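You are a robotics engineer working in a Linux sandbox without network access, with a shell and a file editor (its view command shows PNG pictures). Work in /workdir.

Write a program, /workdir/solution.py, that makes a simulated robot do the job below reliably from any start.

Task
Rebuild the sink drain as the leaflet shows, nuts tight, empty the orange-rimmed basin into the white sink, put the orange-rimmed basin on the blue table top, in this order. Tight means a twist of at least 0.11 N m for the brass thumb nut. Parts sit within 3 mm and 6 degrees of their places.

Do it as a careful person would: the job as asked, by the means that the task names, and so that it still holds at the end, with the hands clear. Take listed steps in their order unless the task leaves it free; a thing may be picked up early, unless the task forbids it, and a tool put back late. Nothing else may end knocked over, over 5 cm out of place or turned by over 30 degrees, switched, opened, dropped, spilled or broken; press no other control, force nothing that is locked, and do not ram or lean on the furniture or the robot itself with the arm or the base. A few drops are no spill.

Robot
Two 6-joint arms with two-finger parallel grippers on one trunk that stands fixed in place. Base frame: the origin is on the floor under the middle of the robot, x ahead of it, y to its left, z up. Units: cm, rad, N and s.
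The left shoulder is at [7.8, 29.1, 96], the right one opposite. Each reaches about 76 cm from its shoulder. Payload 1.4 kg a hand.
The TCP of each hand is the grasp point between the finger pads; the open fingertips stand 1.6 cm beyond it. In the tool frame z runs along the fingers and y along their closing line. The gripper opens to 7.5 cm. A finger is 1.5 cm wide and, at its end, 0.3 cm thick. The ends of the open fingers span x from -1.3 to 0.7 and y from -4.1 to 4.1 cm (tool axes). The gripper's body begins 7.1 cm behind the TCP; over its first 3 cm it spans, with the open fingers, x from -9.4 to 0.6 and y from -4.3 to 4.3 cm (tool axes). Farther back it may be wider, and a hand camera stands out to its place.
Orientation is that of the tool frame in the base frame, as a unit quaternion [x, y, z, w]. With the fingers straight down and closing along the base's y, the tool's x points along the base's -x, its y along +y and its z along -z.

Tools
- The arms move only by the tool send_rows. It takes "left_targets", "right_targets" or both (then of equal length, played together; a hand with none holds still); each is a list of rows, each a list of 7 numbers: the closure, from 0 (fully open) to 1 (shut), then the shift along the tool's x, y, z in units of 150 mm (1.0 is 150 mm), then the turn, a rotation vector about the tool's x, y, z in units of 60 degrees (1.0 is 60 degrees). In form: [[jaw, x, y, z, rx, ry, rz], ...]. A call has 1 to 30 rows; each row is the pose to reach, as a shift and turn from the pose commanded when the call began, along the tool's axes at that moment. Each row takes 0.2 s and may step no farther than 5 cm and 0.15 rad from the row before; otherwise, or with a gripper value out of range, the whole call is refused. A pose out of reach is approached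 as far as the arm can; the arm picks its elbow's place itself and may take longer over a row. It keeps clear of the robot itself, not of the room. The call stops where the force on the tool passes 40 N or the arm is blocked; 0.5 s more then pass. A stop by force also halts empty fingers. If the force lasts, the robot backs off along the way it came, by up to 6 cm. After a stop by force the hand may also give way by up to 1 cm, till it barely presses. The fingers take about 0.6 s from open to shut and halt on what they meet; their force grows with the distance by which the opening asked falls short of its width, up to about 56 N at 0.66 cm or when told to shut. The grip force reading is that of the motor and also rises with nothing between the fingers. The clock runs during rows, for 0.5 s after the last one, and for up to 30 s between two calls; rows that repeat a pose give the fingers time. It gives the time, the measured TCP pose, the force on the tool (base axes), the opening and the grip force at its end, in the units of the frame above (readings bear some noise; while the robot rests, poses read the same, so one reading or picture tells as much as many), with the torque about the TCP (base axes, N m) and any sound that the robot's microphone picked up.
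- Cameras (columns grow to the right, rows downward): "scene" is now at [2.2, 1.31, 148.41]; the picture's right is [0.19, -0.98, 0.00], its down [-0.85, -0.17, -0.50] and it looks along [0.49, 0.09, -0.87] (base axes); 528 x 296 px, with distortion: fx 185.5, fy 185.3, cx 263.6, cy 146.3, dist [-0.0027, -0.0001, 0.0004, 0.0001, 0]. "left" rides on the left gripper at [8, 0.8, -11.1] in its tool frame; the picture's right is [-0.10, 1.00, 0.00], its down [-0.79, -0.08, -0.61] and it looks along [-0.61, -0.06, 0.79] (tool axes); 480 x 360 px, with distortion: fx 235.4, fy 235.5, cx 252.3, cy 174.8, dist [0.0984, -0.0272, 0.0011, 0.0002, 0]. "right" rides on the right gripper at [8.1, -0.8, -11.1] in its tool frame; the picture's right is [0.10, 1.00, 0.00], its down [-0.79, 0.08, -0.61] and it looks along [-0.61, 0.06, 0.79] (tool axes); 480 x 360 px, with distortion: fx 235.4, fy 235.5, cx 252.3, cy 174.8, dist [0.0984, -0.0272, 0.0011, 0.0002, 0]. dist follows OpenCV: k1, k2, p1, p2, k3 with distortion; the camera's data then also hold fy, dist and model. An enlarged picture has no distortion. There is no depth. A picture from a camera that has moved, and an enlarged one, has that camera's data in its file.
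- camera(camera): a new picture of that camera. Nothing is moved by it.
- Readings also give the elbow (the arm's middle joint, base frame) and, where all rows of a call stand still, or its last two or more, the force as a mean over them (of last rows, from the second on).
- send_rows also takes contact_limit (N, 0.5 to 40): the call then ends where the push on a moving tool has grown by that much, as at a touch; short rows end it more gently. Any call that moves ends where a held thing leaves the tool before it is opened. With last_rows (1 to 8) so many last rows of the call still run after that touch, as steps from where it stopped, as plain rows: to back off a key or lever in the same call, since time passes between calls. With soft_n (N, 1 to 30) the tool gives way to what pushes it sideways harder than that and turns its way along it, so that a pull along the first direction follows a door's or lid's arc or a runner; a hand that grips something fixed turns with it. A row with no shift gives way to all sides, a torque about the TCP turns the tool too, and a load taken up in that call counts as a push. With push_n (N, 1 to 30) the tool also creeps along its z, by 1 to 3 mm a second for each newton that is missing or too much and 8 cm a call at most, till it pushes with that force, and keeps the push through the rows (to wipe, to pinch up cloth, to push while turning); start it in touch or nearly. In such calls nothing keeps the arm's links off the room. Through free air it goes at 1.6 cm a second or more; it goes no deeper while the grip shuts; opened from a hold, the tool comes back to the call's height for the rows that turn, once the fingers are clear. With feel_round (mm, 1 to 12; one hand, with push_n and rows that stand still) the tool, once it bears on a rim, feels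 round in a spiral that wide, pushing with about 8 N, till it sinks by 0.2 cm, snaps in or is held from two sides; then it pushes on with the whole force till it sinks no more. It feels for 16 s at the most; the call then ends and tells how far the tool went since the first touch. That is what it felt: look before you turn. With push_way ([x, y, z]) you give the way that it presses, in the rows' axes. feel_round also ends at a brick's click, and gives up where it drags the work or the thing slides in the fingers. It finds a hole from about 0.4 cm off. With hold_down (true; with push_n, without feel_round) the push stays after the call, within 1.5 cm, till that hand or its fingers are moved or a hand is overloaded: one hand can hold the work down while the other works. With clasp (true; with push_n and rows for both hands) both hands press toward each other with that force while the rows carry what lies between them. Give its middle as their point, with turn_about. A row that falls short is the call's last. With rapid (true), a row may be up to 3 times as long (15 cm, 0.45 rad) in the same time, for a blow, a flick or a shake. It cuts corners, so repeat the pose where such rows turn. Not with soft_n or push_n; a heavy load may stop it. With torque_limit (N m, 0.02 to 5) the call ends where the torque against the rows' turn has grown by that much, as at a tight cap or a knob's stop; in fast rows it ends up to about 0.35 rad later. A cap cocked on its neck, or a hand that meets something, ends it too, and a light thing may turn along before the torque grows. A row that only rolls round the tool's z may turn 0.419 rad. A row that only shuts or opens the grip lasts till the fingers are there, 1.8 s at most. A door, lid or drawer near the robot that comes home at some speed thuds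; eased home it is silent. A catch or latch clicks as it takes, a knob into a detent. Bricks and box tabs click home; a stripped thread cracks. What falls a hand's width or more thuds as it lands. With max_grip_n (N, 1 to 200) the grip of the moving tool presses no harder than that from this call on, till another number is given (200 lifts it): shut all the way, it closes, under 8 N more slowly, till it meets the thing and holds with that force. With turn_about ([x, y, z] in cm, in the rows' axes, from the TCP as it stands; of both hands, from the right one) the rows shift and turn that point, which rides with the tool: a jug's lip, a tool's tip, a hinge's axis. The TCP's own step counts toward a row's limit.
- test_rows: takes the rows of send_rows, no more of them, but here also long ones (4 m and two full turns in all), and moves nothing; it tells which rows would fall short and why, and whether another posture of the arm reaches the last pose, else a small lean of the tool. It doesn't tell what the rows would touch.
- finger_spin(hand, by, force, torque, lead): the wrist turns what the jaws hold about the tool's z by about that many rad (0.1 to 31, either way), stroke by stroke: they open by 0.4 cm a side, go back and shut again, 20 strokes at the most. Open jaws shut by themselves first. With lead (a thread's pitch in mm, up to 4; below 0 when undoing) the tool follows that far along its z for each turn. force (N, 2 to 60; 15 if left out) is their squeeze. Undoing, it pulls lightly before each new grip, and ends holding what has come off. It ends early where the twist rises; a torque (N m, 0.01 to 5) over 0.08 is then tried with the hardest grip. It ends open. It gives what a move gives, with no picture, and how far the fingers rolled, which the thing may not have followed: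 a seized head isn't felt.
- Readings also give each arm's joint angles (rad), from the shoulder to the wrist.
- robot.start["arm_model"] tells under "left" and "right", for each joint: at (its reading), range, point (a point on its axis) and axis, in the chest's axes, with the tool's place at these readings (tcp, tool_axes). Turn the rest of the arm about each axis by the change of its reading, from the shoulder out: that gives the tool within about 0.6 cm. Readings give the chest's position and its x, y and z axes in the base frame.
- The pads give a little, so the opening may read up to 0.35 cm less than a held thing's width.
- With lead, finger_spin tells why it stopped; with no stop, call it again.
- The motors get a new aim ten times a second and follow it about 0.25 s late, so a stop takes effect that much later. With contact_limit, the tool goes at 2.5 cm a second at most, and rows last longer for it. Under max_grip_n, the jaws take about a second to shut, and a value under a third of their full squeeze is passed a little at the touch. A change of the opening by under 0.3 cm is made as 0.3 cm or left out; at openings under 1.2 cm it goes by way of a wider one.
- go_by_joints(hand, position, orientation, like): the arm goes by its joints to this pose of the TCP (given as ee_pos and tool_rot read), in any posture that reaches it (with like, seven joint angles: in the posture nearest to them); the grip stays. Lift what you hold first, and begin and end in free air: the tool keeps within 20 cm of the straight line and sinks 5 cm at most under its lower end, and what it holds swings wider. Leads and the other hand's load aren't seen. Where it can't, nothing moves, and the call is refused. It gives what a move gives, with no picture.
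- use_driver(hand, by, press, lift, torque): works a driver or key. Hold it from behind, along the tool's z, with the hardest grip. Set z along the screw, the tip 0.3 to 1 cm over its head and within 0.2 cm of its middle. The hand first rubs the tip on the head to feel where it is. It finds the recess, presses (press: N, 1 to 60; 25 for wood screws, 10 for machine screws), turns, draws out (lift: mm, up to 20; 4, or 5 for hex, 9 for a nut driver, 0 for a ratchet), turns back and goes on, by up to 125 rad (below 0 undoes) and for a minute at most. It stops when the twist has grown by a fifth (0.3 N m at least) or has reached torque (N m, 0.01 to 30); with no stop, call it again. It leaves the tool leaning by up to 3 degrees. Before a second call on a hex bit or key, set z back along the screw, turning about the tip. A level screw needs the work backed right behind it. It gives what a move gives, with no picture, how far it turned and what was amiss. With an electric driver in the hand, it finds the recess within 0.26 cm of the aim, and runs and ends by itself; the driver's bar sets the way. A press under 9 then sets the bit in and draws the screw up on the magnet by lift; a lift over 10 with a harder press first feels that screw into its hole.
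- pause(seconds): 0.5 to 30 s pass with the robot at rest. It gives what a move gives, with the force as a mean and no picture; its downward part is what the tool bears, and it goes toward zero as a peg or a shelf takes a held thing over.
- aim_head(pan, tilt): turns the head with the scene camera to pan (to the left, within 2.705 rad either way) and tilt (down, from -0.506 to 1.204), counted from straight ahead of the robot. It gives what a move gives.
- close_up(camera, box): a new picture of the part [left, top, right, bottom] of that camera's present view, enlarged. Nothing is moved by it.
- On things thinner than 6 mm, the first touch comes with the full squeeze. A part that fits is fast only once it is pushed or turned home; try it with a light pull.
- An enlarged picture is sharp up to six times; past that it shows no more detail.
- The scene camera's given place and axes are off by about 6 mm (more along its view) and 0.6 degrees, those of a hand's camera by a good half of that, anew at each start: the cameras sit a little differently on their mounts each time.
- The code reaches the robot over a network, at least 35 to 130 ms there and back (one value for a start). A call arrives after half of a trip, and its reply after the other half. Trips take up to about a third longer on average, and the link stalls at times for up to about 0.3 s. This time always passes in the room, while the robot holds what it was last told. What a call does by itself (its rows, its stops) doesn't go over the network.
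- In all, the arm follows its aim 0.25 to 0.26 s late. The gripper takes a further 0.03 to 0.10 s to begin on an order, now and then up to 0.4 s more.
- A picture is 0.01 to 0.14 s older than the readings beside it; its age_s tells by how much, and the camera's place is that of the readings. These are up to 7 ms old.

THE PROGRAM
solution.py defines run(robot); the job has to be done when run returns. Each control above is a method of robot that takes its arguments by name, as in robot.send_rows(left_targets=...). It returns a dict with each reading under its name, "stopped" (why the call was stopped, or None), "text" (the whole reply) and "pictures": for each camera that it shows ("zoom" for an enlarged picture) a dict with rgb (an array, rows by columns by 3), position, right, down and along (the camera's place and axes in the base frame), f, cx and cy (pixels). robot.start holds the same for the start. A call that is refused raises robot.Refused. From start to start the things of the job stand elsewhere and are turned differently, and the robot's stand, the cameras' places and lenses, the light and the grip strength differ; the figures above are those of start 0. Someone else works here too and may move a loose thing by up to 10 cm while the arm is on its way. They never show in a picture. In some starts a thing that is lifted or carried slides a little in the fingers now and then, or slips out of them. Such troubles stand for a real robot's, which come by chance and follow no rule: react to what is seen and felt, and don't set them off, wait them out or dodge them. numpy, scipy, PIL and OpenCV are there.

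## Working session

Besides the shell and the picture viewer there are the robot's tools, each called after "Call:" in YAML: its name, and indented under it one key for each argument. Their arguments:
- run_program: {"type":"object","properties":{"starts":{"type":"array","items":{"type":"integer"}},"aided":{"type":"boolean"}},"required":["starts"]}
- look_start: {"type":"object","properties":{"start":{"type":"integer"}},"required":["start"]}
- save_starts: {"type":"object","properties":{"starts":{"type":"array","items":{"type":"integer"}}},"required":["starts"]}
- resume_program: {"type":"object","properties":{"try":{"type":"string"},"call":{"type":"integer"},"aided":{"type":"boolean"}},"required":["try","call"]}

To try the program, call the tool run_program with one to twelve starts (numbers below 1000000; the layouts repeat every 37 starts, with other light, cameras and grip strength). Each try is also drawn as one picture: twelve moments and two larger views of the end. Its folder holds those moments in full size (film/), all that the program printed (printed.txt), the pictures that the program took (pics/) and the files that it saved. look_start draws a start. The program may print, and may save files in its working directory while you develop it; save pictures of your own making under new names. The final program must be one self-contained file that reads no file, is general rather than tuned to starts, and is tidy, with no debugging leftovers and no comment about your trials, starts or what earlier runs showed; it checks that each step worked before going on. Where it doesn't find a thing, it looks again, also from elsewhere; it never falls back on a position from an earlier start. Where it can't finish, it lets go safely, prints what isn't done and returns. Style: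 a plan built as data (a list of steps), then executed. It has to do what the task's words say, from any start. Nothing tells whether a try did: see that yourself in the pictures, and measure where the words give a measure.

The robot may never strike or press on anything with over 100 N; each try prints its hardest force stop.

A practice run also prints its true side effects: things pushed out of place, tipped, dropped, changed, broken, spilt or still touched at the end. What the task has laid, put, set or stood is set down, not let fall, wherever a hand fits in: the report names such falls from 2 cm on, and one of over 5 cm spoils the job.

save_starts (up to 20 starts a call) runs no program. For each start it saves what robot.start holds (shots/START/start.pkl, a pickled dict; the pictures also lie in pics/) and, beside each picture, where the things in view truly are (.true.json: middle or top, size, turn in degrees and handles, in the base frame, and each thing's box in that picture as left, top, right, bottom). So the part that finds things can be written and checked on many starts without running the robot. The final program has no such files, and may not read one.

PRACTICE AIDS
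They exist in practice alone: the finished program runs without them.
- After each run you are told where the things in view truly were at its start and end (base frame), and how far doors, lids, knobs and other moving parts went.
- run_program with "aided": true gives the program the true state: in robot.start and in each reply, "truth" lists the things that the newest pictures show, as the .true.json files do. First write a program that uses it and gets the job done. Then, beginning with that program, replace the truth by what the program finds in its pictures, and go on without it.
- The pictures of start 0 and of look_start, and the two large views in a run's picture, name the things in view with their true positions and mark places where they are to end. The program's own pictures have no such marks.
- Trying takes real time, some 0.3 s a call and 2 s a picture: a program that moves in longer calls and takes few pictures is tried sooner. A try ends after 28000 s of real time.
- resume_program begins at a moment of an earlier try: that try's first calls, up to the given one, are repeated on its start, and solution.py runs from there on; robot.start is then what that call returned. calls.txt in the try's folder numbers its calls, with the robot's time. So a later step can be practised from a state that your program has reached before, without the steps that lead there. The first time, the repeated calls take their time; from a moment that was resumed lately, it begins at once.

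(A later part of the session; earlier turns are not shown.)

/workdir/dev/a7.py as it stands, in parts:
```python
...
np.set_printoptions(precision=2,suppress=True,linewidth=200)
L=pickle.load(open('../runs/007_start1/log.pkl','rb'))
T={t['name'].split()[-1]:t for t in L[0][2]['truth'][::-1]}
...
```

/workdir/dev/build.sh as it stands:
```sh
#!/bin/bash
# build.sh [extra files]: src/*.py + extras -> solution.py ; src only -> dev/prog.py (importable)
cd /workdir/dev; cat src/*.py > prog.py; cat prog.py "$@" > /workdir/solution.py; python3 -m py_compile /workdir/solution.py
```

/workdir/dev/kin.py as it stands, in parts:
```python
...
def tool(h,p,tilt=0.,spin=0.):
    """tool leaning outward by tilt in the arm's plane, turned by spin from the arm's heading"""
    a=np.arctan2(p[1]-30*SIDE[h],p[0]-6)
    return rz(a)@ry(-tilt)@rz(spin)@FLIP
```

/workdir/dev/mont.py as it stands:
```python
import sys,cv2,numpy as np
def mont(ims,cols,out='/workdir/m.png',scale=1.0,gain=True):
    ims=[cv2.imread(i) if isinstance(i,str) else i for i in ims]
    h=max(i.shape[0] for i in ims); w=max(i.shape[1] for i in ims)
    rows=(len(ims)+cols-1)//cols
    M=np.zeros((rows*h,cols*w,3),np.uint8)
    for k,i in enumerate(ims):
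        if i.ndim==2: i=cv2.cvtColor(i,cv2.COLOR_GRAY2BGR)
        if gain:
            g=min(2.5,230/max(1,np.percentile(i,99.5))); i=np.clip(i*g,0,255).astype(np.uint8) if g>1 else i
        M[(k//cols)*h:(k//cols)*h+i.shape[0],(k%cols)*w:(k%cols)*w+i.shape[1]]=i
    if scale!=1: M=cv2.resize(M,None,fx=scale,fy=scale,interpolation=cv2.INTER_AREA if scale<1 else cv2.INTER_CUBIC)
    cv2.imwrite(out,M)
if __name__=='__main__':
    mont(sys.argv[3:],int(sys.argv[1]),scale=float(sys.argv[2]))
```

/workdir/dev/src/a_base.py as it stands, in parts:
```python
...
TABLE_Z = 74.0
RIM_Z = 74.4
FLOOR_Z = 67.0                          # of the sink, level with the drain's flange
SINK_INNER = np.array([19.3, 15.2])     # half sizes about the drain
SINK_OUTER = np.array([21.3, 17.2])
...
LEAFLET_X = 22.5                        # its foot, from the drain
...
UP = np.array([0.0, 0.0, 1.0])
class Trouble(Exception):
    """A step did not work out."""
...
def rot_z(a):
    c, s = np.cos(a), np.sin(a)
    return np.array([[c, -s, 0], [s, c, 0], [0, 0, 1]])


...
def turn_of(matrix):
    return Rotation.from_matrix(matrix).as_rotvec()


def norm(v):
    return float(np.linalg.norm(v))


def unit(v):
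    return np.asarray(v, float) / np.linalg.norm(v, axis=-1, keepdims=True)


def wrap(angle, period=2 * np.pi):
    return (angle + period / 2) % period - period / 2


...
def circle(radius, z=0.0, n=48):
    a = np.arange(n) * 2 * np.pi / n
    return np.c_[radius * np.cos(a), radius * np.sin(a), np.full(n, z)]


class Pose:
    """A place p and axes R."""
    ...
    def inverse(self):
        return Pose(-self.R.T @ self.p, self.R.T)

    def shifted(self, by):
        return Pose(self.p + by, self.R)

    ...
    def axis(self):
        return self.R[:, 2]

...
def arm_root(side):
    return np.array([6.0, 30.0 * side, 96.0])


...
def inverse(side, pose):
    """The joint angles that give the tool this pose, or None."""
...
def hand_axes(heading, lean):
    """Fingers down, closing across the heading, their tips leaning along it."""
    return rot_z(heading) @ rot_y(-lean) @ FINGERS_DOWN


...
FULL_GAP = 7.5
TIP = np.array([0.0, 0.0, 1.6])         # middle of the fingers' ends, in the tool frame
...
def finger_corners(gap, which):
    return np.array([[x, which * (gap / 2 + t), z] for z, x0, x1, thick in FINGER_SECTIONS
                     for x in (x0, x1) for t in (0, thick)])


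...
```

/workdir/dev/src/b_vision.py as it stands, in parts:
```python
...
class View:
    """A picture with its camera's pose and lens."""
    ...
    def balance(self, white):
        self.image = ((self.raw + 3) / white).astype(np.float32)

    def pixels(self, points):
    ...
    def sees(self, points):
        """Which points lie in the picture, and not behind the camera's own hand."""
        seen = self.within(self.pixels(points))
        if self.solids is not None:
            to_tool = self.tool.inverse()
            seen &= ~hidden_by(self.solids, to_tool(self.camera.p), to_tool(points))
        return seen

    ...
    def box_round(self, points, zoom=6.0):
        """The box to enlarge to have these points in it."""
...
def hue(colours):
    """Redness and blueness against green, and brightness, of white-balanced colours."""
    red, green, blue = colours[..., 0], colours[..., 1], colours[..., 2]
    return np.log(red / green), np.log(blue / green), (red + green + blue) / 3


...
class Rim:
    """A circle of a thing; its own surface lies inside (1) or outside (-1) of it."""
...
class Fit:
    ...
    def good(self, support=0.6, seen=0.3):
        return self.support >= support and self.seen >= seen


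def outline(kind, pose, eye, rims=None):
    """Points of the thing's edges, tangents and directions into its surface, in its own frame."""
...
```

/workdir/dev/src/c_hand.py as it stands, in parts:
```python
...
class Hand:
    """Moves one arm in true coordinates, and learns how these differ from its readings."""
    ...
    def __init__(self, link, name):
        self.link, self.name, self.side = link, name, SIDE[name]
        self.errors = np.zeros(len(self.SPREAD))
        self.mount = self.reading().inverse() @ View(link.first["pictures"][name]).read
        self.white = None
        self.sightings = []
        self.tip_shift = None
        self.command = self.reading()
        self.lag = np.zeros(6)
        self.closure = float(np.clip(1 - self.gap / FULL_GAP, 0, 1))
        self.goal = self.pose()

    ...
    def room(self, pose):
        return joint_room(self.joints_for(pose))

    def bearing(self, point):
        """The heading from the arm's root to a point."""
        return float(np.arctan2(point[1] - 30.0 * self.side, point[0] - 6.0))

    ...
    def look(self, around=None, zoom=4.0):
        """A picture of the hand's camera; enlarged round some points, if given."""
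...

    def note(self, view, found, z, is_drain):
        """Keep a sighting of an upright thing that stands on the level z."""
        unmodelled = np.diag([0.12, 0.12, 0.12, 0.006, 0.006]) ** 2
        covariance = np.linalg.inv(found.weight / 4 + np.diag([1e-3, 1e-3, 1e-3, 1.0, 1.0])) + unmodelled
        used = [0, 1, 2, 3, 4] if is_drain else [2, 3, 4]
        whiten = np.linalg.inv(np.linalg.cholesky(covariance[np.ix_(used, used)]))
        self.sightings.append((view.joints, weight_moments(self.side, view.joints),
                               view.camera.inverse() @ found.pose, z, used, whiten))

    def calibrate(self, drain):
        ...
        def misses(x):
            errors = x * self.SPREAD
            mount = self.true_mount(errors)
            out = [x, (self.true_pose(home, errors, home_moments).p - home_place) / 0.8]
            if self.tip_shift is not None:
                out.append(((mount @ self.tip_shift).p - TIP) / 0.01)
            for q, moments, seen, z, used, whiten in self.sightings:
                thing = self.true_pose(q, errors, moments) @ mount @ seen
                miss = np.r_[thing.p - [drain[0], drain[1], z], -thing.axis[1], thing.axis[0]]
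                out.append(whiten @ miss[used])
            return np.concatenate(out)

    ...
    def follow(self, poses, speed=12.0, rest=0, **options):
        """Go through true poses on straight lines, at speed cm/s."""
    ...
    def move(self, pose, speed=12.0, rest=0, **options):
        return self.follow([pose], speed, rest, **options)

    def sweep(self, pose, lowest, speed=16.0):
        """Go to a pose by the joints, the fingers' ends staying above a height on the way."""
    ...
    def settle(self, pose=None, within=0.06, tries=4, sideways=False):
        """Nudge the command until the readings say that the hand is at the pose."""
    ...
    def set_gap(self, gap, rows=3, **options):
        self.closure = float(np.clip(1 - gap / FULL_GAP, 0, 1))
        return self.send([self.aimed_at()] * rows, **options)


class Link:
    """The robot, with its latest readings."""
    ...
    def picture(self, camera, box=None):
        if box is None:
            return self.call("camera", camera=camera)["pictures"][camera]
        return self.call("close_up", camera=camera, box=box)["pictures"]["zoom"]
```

View /workdir/m.png

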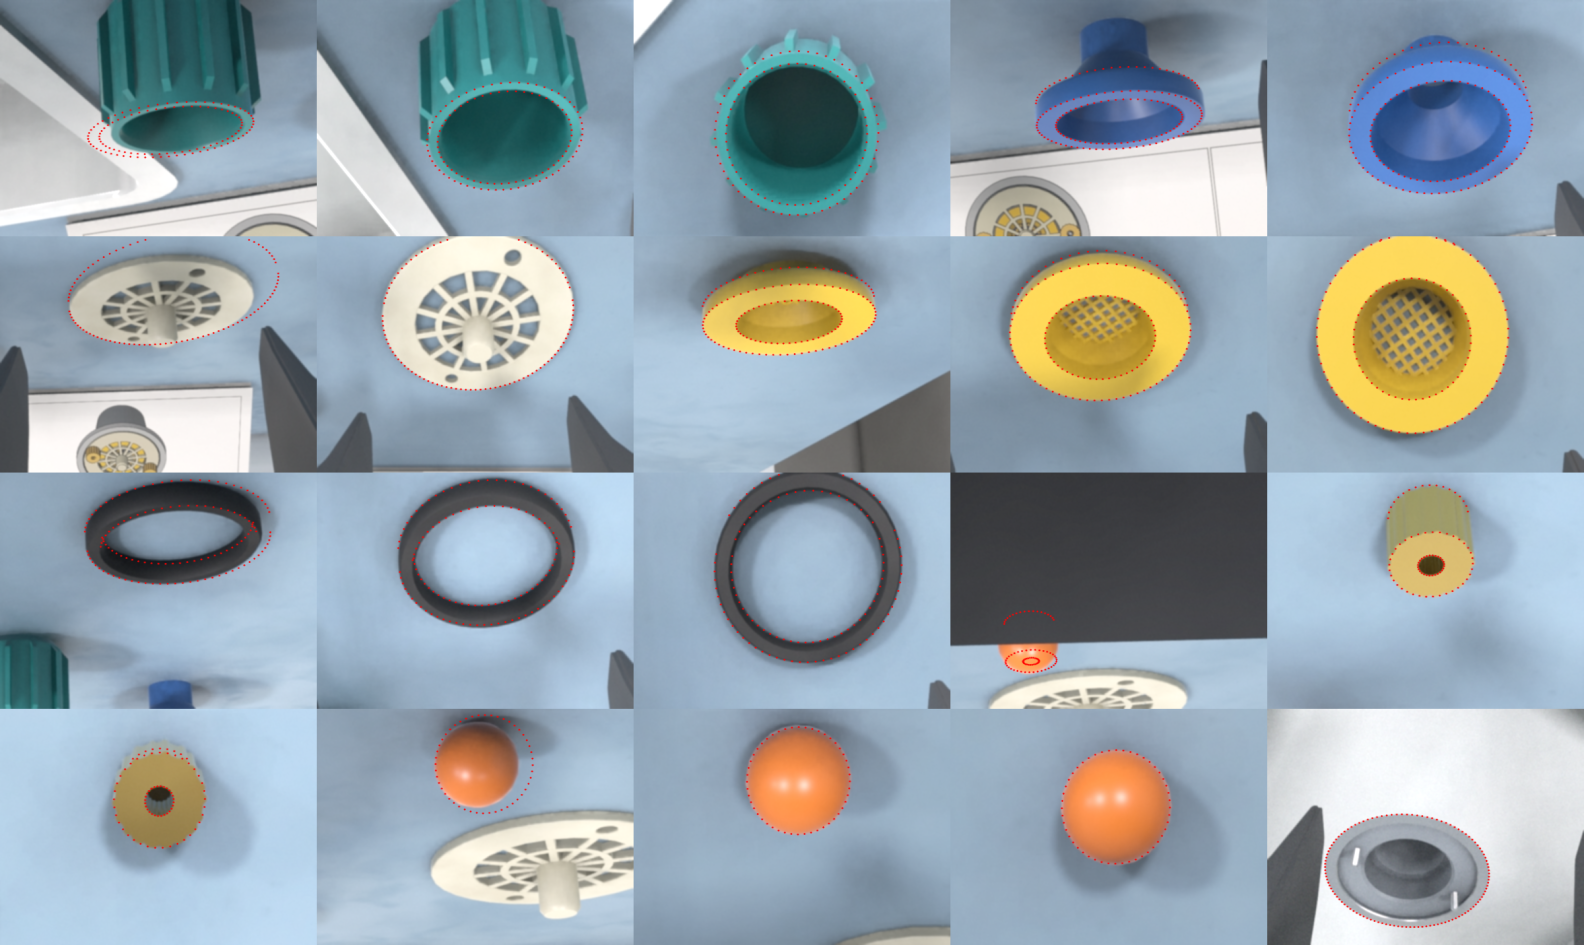

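```bash
cd /workdir/dev; df -h /workdir | tail -1; python3 - <<'E'
s=open('src/c_hand.py').read()
s=s.replace("self.tip_shift = None","self.tip_in_camera = None").replace("""if self.tip_shift is not None:
                out.append(((mount @ self.tip_shift).p - TIP) / 0.01)""","""if self.tip_in_camera is not None:
                out.append((mount(self.tip_in_camera) - TIP) / 0.01)""")
s=s.replace('''    def note(self, view''','''    def find_tips(self):
        """Measure where the fingers' ends are for the camera, from two openings.  True if these agree."""
        seen = []
        for gap in (2.0, FULL_GAP):
            self.set_gap(gap, rows=5)
            view = self.look(self.pose()([[0.7, y, z] for y in (-4.8, 4.8) for z in (3.5, -1.0)]))
            for which in (-1, 1):
                end = finger_end(view, view.tool([0.65, which * (self.gap / 2 + 0.15), 1.55]))
                if end is None:
                    return False
                seen.append((which, self.gap, (end - view.middle) / view.focal))

        def misses(x):
            ends = np.array([x[:3] + self.mount.R.T @ [0.65, which * (gap / 2 + x[3]), -0.05]
                             for which, gap, _ in seen])
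            slant = np.array([[0, which * gap / 2 * x[4]] for which, gap, _ in seen])
            return np.r_[(ends[:, :2] + slant - ends[:, 2:] * [ray for *_, ray in seen]).ravel(), (x[3] - 0.15) * 0.3]

        found = least_squares(misses, np.r_[self.mount.inverse()(TIP), 0.15, 0.0])
        if np.abs(found.fun).max() > 0.04 or norm(self.mount(found.x[:3]) - TIP) > 1.6:
            return False
        self.tip_in_camera = found.x[:3]
        return True

    def note(self, view''')
open('src/c_hand.py','w').write(s)
s=open('src/b_vision.py').read()
s+='''
def finger_end(view, expected):
    """The pixel at which a dark finger ends against a brighter ground, or None."""
    scale, start = view.scale(expected), view.pixels(expected)
    along = unit(start - view.pixels(expected - view.tool.axis))
    across = np.array([-along[1], along[0]])
    a, b = np.meshgrid(np.arange(-1.4, 1.4, 0.01), np.arange(-1.6, 1.2, 0.01))
    places = start + scale * (a[..., None] * across + b[..., None] * along)
    bright = hue(view.colours(places))[2]
    dark, ground = np.percentile(bright[:40], 8), np.median(bright[-40:])
    count, labels = cv2.connectedComponents((bright < (dark + ground) / 2).astype(np.uint8))
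    sizes = np.bincount(labels[0], minlength=count)[1:]
    if ground < 1.5 * dark or not sizes.any():
        return None
    finger = labels == 1 + sizes.argmax()
    end = np.nonzero(finger.sum(1) >= 12)[0].max()
    neck = finger[max(0, end - 16):max(1, end - 6)]
    if end > len(finger) - 5 or not 12 < neck.sum(1).mean() < 60:
        return None
    return start + scale * (a[0][np.nonzero(neck)[1]].mean() * across + b[end, 0] * along)


def find_flange(view, around, reach):
    """The middle of a dark disc on the sink's white floor, and that white; None if there is none."""
    step = 0.4
    x, y = np.meshgrid(*[np.arange(-reach - 9, reach + 9, step)] * 2, indexing="ij")
    places = np.stack([x + around[0], y + around[1], np.full(x.shape, FLOOR_Z)], -1)
    seen = view.sees(places.reshape(-1, 3)).reshape(x.shape).astype(np.float32)
    colours = view.colours(view.pixels(places))
    red, blue, bright = hue(colours)
    level = (np.log(bright) - 2 * np.maximum(0, blue - red - 0.25)).astype(np.float32)
    u, v = np.meshgrid(*[np.arange(-21, 22) * step] * 2, indexing="ij")
    radius, angle = np.hypot(u, v), np.arctan2(v, u)

    def mean(where):
        kernel = (where / where.sum()).astype(np.float32)
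        share = cv2.filter2D(seen, -1, kernel, borderType=cv2.BORDER_CONSTANT)
        return cv2.filter2D(level * seen, -1, kernel, borderType=cv2.BORDER_CONSTANT) / (share + 1e-6), share

    contrasts = []
    for k in range(8):
        sector = np.abs(wrap(angle - k * np.pi / 4)) < np.pi / 8
        (inner, inner_seen), (outer, outer_seen) = (mean(sector & (radius > low) & (radius < high))
                                                    for low, high in ((3.8, 5.4), (6.0, 7.6)))
        contrasts.append(np.where(np.minimum(inner_seen, outer_seen) > 0.4, np.minimum(outer - inner, 0.5), 0))
    score = np.sort(contrasts, 0)[1:].mean(0) * (np.maximum(np.abs(x), np.abs(y)) <= reach)
    best = np.unravel_index(score.argmax(), score.shape)
    if score[best] < 0.2:
        return None
    distance = np.linalg.norm(places - places[best], axis=-1)
    floor = view.pixels(places[(distance > 6.5) & (distance < 9) & (seen > 0)]).round().astype(int)
    whites = view.raw[floor[:, 1], floor[:, 0]] + 3
    return places[best], whites[whites.sum(1) >= np.median(whites.sum(1))].mean(0)

'''
open('src/b_vision.py','w').write(s)
E
cat > src/d_site.py <<'E'

# ------------------------------------------------------------------ the robot at the sink

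class Site:
    """The robot, and what it has learnt about where things are."""

    def __init__(self, robot):
        self.link = Link(robot)
        self.left, self.right = Hand(self.link, "left"), Hand(self.link, "right")
        self.drain = None
        self.white = None

    # ---- getting about

    def rise(self, hand, height=83.0):
        """Take the fingers' ends straight up to a height, drawing in if the arm is too short for that."""
        start = hand.goal
        climb = height - start(TIP)[2]
        if climb <= 0:
            return
        inward = -rot_z(hand.bearing(start.p))[:, 0]
        poses = []
        for share in np.linspace(0, 1, int(climb / 2) + 2)[1:]:
            raised = start.shifted(share * climb * UP)
            poses.append(next((raised.shifted(d * inward) for d in np.arange(0, 8, 0.25)
                               if hand.room(raised.shifted(d * inward)) > 0), raised))
        hand.follow(poses)

    def park(self, hand):
        """Swing an arm aside, out of the head's view and the other arm's way."""
        heading = 1.15 * hand.side
        place = arm_root(hand.side) + 24 * rot_z(heading)[:, 0] + 2 * UP
        pose = Pose(place, hand_axes(heading, 0.0))
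        if norm(hand.goal.p - place) > 3:
            self.rise(hand, 83.0 if hand is self.left else 90.0)
            hand.sweep(pose, 83.0 if hand is self.left else 92.0, speed=20.0)

    def travel(self, hand, pose, height=82.0):
        """Go to a pose by way of a height that clears the parts and the sink's rim."""
        if norm((pose.p - hand.goal.p)[:2]) < 3 and norm(turn_of(pose.R @ hand.goal.R.T)) < 0.3:
            return hand.move(pose)
        other = self.right if hand is self.left else self.left
        self.park(other)
        self.rise(hand, height)
        inward = -rot_z(hand.bearing(pose.p))[:, 0]
        raised = pose.shifted(UP * max(0.0, height - pose(TIP)[2]))
        above = next((raised.shifted(d * inward) for d in np.arange(0, 8, 0.25)
                      if hand.room(raised.shifted(d * inward)) > 0), pose)
        return hand.sweep(above, height) and hand.move(pose)

    # ---- the head's camera

    def head_view(self, points=None):
        whole = View(self.link.picture("scene"), self.white)
        if points is None:
            return whole
        return View(self.link.picture("scene", whole.box_round(points)), self.white)

    def find_drain(self):
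        """Find the drain with the head's camera, both arms being out of the way."""
        self.park(self.left)
        self.park(self.right)
        for pan, tilt in ((0.15, 1.0), (-0.2, 0.9), (0.5, 0.9)):
            self.link.call("aim_head", pan=pan, tilt=tilt)
            view = self.head_view([[x, y, FLOOR_Z] for x in (22, 68) for y in (-28, 24)])
            found = find_flange(view, (45.0, -2.0), 22.0)
            if found is not None:
                self.drain, self.white = found
                view.balance(self.white)
                flange = fit(view, "drain", Pose(self.drain), (0.6, 0.6, 0.02), 0.01)
                if flange.good():
                    self.drain = np.r_[flange.pose.p[:2], FLOOR_Z]
                    return
        raise Trouble("the drain was not found")

    # ---- calibration

    def view_pose(self, hand, point, heading, elevation, distance, above=0.25):
        """The hand's pose from which its camera sees a point, an angle above the picture's middle."""
        sight = rot_z(heading) @ [np.cos(elevation), 0, -np.sin(elevation)]
        R = hand_axes(heading, np.pi / 2 - elevation + above - np.arccos(hand.mount.axis[2]))
        return Pose(point - distance * sight - R @ hand.mount.p, R)

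    def calibrate(self, hand):
        """Look at the drain from several sides, and at the own fingers, to learn the arm's errors."""
        for turned, elevation, distance in ((0.0, 0.85, 28), (0.9, 0.95, 24), (-0.9, 0.95, 24), (0.0, 0.7, 19),
                                            (0.4, 0.7, 22), (-0.4, 0.8, 30)):
            choices = (self.view_pose(hand, self.drain, hand.bearing(self.drain) + turned * share,
                                      elevation - lower, distance + farther)
                       for share in (1, 0.75, 0.5, 0.25) for lower in (0, 0.1, 0.2) for farther in (0, 3, 6))
            pose = next((p for p in choices if hand.room(p) > 0.1 and self.sink_clearance(p, FULL_GAP) > 2.0), None)
            if pose is None:
                continue
            self.travel(hand, pose, 79.0)
            hand.move(pose, rest=2)
            rough = not hand.sightings
            view = hand.look(self.drain + circle(13.0 if rough else 7.5))
            spot = find_flange(view, self.drain, 7.0 if rough else 4.0)
            if spot is None:
                continue
            if hand.white is None:
                hand.white = spot[1]
                view.balance(hand.white)
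            flange = fit(view, "drain", Pose(spot[0]), 0.7, 0.05)
            flange = fit(view, "drain", flange.pose, 0.7, 0.05)
            if not flange.good(0.75, 0.5):
                continue
            if hand.tip_in_camera is None:
                hand.find_tips()
            hand.note(view, flange, FLOOR_Z, True)
            hand.calibrate(self.drain)
            if len(hand.sightings) >= 4 and hand.tip_in_camera is not None:
                return
        if len(hand.sightings) < 2 or hand.tip_in_camera is None:
            raise Trouble("the %s arm could not be calibrated" % hand.name)

    # ---- keeping clear

    def surface_z(self, points):
        """The height of the table, the sink's rim or its floor under points."""
        off = np.abs(np.asarray(points)[..., :2] - self.drain[:2])
        return np.where((off < SINK_INNER).all(-1), FLOOR_Z, np.where((off < SINK_OUTER).all(-1), RIM_Z, TABLE_Z))

    def sink_clearance(self, pose, gap):
        """How far the hand keeps from the table, the sink and the leaflet."""
        points = pose(hand_points(gap))
        inside = (SINK_INNER - np.abs(points[:, :2] - self.drain[:2])).min(1)
        over = points[:, 2] - np.where(inside > -2.5, RIM_Z, TABLE_Z)
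        clear = np.minimum(np.maximum(inside, over), points[:, 2] - FLOOR_Z)
        behind = self.drain[0] + LEAFLET_X + 0.3 * (points[:, 2] - TABLE_Z) - points[:, 0]
        return float(np.minimum(clear, behind).min())

E
cat >> src/a_base.py <<'E'

def hand_points(gap):
    """Points on the outside of the fingers, the gripper's body and the camera, in the tool frame."""
    points = []
    for which in (-1, 1):
        corners = finger_corners(gap, which).reshape(-1, 4, 3)
        points += [a + share * (b - a) for a, b in zip(corners, corners[1:]) for share in (0, 0.33, 0.67)]
    points.append([[x, y, z] for x in (-9.6, -4.4, 0.9) for y in (-6.5, -3, 0, 3, 6.5) for z in (-6.7, -9.5)])
    points.append([[8 + x, y, -11.1 + z] for x, z in ((1.9, 0), (-1.9, 0), (0, 1.9)) for y in (-2.1, 0, 2.1)])
    return np.vstack(points)

E
cat > dbg.py <<'E'

# ================= development wrapper (not part of the final program)
import pickle, time, traceback, copy
np.set_printoptions(precision=2, suppress=True, linewidth=220)
CALLS, FITS, NPIC, CHECK = [], [], [3], {}
_call = Link.call
def call(self, control, **a):
    r = _call(self, control, **a)
    for p in r.get('pictures', {}).values():
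        p['index'] = NPIC[0]; NPIC[0] += 1
    extra = [l for l in r['text'].split('\n') if not l.startswith(('left_', 'right_', 'chest', 'head', 'clock')) and 'joints allow' not in l] if 'left_ee_pos' in r else []
    CALLS.append((control, a, {k: v for k, v in r.items() if k not in ('pictures',)}))
    if extra: say('  >>', control, '; '.join(extra)[:260])
    return r
Link.call = call
def clock(): return next((c[2]['clock'] for c in CALLS[::-1] if 'clock' in c[2]), 0)
LINES = []
def say(*a, loud=False):
    line = '[%d %.0fs p%d] ' % (len(CALLS), clock(), NPIC[0] - 1) + ' '.join(str(x) if not isinstance(x, float) else '%.2f' % x for x in a)
    LINES.append(line)
    if loud or LOUD: print(line)
LOUD = False
_vinit = View.__init__
def vinit(self, picture, white=None):
    _vinit(self, picture, white); self.index = picture.get('index')
View.__init__ = vinit
_bal = View.balance
def bal(self, white): _bal(self, white); self.white = white
View.balance = bal
def pack(x):
    if isinstance(x, Pose): return ('Pose', x.p, x.R)
    return x
def meta(view): return {k: pack(v) for k, v in view.__dict__.items() if k not in ('raw', 'image')}
_fit = fit
def fit(view, kind, guess, spread, tilt=0.02, rims=None, mask=None, **k):
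    f = _fit(view, kind, guess, spread, tilt, rims, mask, **k)
    FITS.append(dict(view=meta(view), kind=kind, guess=pack(guess), spread=spread, tilt=tilt, rims=rims and [tuple(r.__dict__.values()) for r in rims], pose=pack(f.pose), support=f.support, seen=f.seen, error=f.error, call=len(CALLS)))
    LINES.append('      fit#%d p%s %s at %s d %s tilt %s sup %.2f seen %.2f err %.2f' % (len(FITS) - 1, view.index, kind, f.pose.p, f.pose.p - guess.p, np.degrees(f.pose.axis[:2]).round(1), f.support, f.seen, f.error))
    return f
def truth(link):
    T = {}
    for t in CALLS[-1][2].get('truth', []) if CALLS else link.first.get('truth', []):
        n = t['name'].split()[-1]
        T[n + '2' if n in T else n] = t
    return T
def tr(link, n):
    t = truth(link).get(n)
    return None if t is None else (t['centre'], t['yaw'], t['tilt'])
def dump():
    pickle.dump(dict(calls=CALLS, fits=FITS, check=CHECK), open('log.pkl', 'wb'))
    open('lines.txt', 'w').write('\n'.join(LINES) + '\n')
E
cat > ana.py <<'E'
from prog import *
import pickle,glob,json,sys,os
from mont import mont
np.set_printoptions(precision=2,suppress=True,linewidth=200)
def unpack(x): return Pose(x[1],x[2]) if isinstance(x,tuple) and len(x)==3 and isinstance(x[0],str) else x
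class Run:
    def __init__(s,d=-1):
        s.dir=sorted(glob.glob('/workdir/runs/*/log.pkl'))[d][:-8] if isinstance(d,int) and d<0 else glob.glob('/workdir/runs/%03d_*'%int(d))[0]
        s.__dict__.update(pickle.load(open(s.dir+'/log.pkl','rb'))); s.pics=sorted(glob.glob(s.dir+'/pics/*.png'),key=lambda f:int(os.path.basename(f).split('_')[0]))
        s.off=len([f for f in s.pics if os.path.basename(f).startswith('000_')])-3
    def bgr(s,i): return cv2.imread(s.pics[i+s.off])
    def pic(s,i):
        p=json.load(open(s.pics[i+s.off][:-4]+'.json')); p['rgb']=s.bgr(i)[:,:,::-1]; return p
    def view(s,m):
        v=View(s.pic(m['index']),m['white']); v.__dict__.update({k:unpack(x) for k,x in m.items()}); return v
def show(v): return (255*(v.image[:,:,::-1]/max(.6,np.percentile(v.image,99))).clip(0,1)**.8).astype(np.uint8)
def draw(v,kind,pose,im=None,rims=None,col=(0,0,255)):
    im=show(v) if im is None else im
    P=pose(outline(kind,pose,v.camera.p,rims)[0])
    for u in v.pixels(P[v.sees(P)]): cv2.circle(im,tuple(np.int32(u*16).tolist()),10,col,-1,cv2.LINE_AA,4)
    return im
def pics(R,idx,cols=4,scale=0.7):
    ims=[]
    for i in idx:
        F=[f for f in R.fits if f['view']['index']==i]
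        if F:
            v=R.view(F[-1]['view']); im=show(v); last={f['kind']:f for f in F}
            for f in last.values(): draw(R.view(f['view']),f['kind'],unpack(f['pose']),im,f['rims'] and [Rim(*r) for r in f['rims']],(0,0,255) if f['support']>.6 else (255,0,255))
        else: im=show(View(R.pic(i)))
        cv2.putText(im,str(i),(3,22),0,0.8,(0,255,0),2); ims.append(im)
    mont(ims,cols,scale=scale,gain=False)
if __name__=='__main__':
    pics(Run(int(sys.argv[1])),eval('np.r_[%s]'%sys.argv[2]),int(sys.argv[3]) if len(sys.argv)>3 else 4,float(sys.argv[4]) if len(sys.argv)>4 else 0.7)
E
cat > t5.py <<'E'
def run(robot):
    try:
        s=Site(robot); T=truth(s.link)
        s.find_drain(); say('drain',s.drain,s.white,loud=True)
        for h in (s.right,s.left):
            s.calibrate(h); say(h.name,np.degrees(h.errors[:6]),h.errors[6:9],np.degrees(h.errors[9:13]),h.errors[13:16],np.degrees(h.errors[16:]),h.white,h.mount(h.tip_in_camera),loud=True)
        h=s.left
        for n in ('cup','funnel','grate','sieve','ring','nut','ball'):
            c=np.r_[T[n]['centre'][:2],74]
            for lean,turned in ((0.1,0.5),(0.35,0),(0.6,-0.4)):
                pose=Pose(c+UP*(T[n]['size'][2]+1.5),hand_axes(h.bearing(c)+turned,lean))@Pose(-TIP)
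                if h.room(pose)<0.05: continue
                s.travel(h,pose); e=h.settle()
                v=h.look(c+np.vstack([circle(T[n]['size'][0]/2+1.5),circle(T[n]['size'][0]/2+1.5,T[n]['size'][2])]))
                f=fit(v,n,Pose(c),0.5,0.02)
                say(n,lean,'settle',e,'d',f.pose.p-c,np.degrees(f.pose.axis[:2]),f.support,f.seen,f.error,loud=True)
        for lean,turned in ((0.3,0.6),(0.35,0),(0.5,-0.6),(0.5,0)):
            pose=Pose(s.drain+UP*4,hand_axes(h.bearing(s.drain)+turned,lean))@Pose(-TIP)
            if h.room(pose)<0.05: continue
            s.travel(h,pose); e=h.settle()
            v=h.look(s.drain+circle(7)); f=fit(v,'drain',Pose(s.drain),0.5,0.02)
            say('drain',lean,'settle',e,'d',f.pose.p-s.drain,np.degrees(f.pose.axis[:2]),f.support,f.seen,f.error,loud=True)
    except Exception: print(traceback.format_exc()[-900:])
    finally: dump()
E
./build.sh dbg.py t5.py
```

```text
/dev/vda        252G  1.6G   80G   2% /
```

Call:
run_program:
  starts: [1]
  aided: true

```text
start 1: the program ran to its end; ended at 104 s after 70 calls; force stops 0; side effects: none; picture: runs/010_start1/film.png
truly, at the start (base frame, cm): teal trap cup middle [49.6, 16.8, 76.0], turned -38.0 degrees; orange float ball middle [44.6, 33.5, 75.1], turned -16.0 degrees; black seal ring middle [40.5, 25.5, 74.4], turned 169.0 degrees; blue dip funnel middle [58.5, 22.4, 75.7], turned -53.0 degrees; yellow hair sieve middle [39.5, 48.7, 74.7], turned 149.0 degrees; cream drain grate middle [55.4, 37.0, 75.1], turned -18.0 degrees; brass thumb nut middle [36.7, 35.5, 74.7], turned -50.0 degrees; brass thumb nut middle [31.3, 21.0, 74.7], turned -17.0 degrees; orange-rimmed basin middle [52.6, -47.5, 79.8], turned -40.0 degrees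; blue table top top [57.9, -5.0, 74.0], turned -90.0 degrees; grey ball rest middle [30.9, 28.0, 74.2], turned -90.0 degrees
truly, at the end (base frame, cm): teal trap cup middle [49.6, 16.8, 76.0], turned -38.0 degrees; orange float ball middle [44.6, 33.5, 75.1], turned -16.0 degrees; black seal ring middle [40.5, 25.5, 74.4], turned 169.0 degrees; yellow hair sieve middle [39.5, 48.7, 74.7], turned 149.0 degrees; cream drain grate middle [55.4, 37.0, 75.1], turned -18.0 degrees; brass thumb nut middle [36.7, 35.5, 74.7], turned -50.0 degrees; brass thumb nut middle [31.3, 21.0, 74.7], turned -17.0 degrees; orange-rimmed basin middle [52.7, -46.9, 79.8], turned -47.0 degrees; blue table top top [57.9, -5.0, 74.0], turned -90.0 degrees; grey ball rest middle [30.9, 28.0, 74.2], turned -90.0 degrees; drain leaflet middle [79.3, 25.0, 87.3], turned -91.0 degrees
[5 10s p4] drain [48.04 -6.37 67.  ] [151.33 155.88 158.23]
[28 44s p10] right [-2.13 -0.46  0.28 -1.19 -0.22  4.54] [ 0.3  -0.38  0.3 ] [ 0.04  0.04 -0.14  0.06] [ 0.38 -0.   -0.31] [-0.04 -0.35  0.02] [150.42 161.94 166.33] [-0.31 -0.    1.96]
Traceback (most recent call last):
  File "solution.py", line 1000, in run
    s.calibrate(h); say(h.name,np.degrees(h.errors[:6]),h.errors[6:9],np.degrees(h.errors[9:13]),h.errors[13:16],np.degrees(h.errors[16:]),h.white,h.mount(h.tip_in_camera),loud=True)
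    ~~~~~~~~~~~^^^
  File "solution.py", line 926, in calibrate
    raise Trouble("the %s arm could not be calibrated" % hand.name)
<run_path>.Trouble: the left arm could not be calibrated
```

```bash
cd /workdir; ls; ls dev dev/src runs; wc -l dev/src/*.py dev/dbg.py dev/t5.py dev/ana.py
```

```text
__pycache__
dev
m.png
pics
runs
shots
solution.py
start0
tab.py
dev:
a1.py
a2.py
a3.py
a4.py
a5.py
a6.py
a7.py
ana.py
build.sh
dbg.py
kin.py
lib0.py
lib1.py
mk.sh
mont.py
prog.py
src
t1.py
t2.py
t3.py
t4.py
t5.py
vis0.py
vis1.py

dev/src:
a_base.py
b_vision.py
c_hand.py
d_site.py

runs:
002_start1
003_start1
004_start1
005_start1
006_start1
007_start1
008_start1
009_start1
010_start1
  252 dev/src/a_base.py
  310 dev/src/b_vision.py
  249 dev/src/c_hand.py
  132 dev/src/d_site.py
   51 dev/dbg.py
   24 dev/t5.py
   33 dev/ana.py
 1051 total
```

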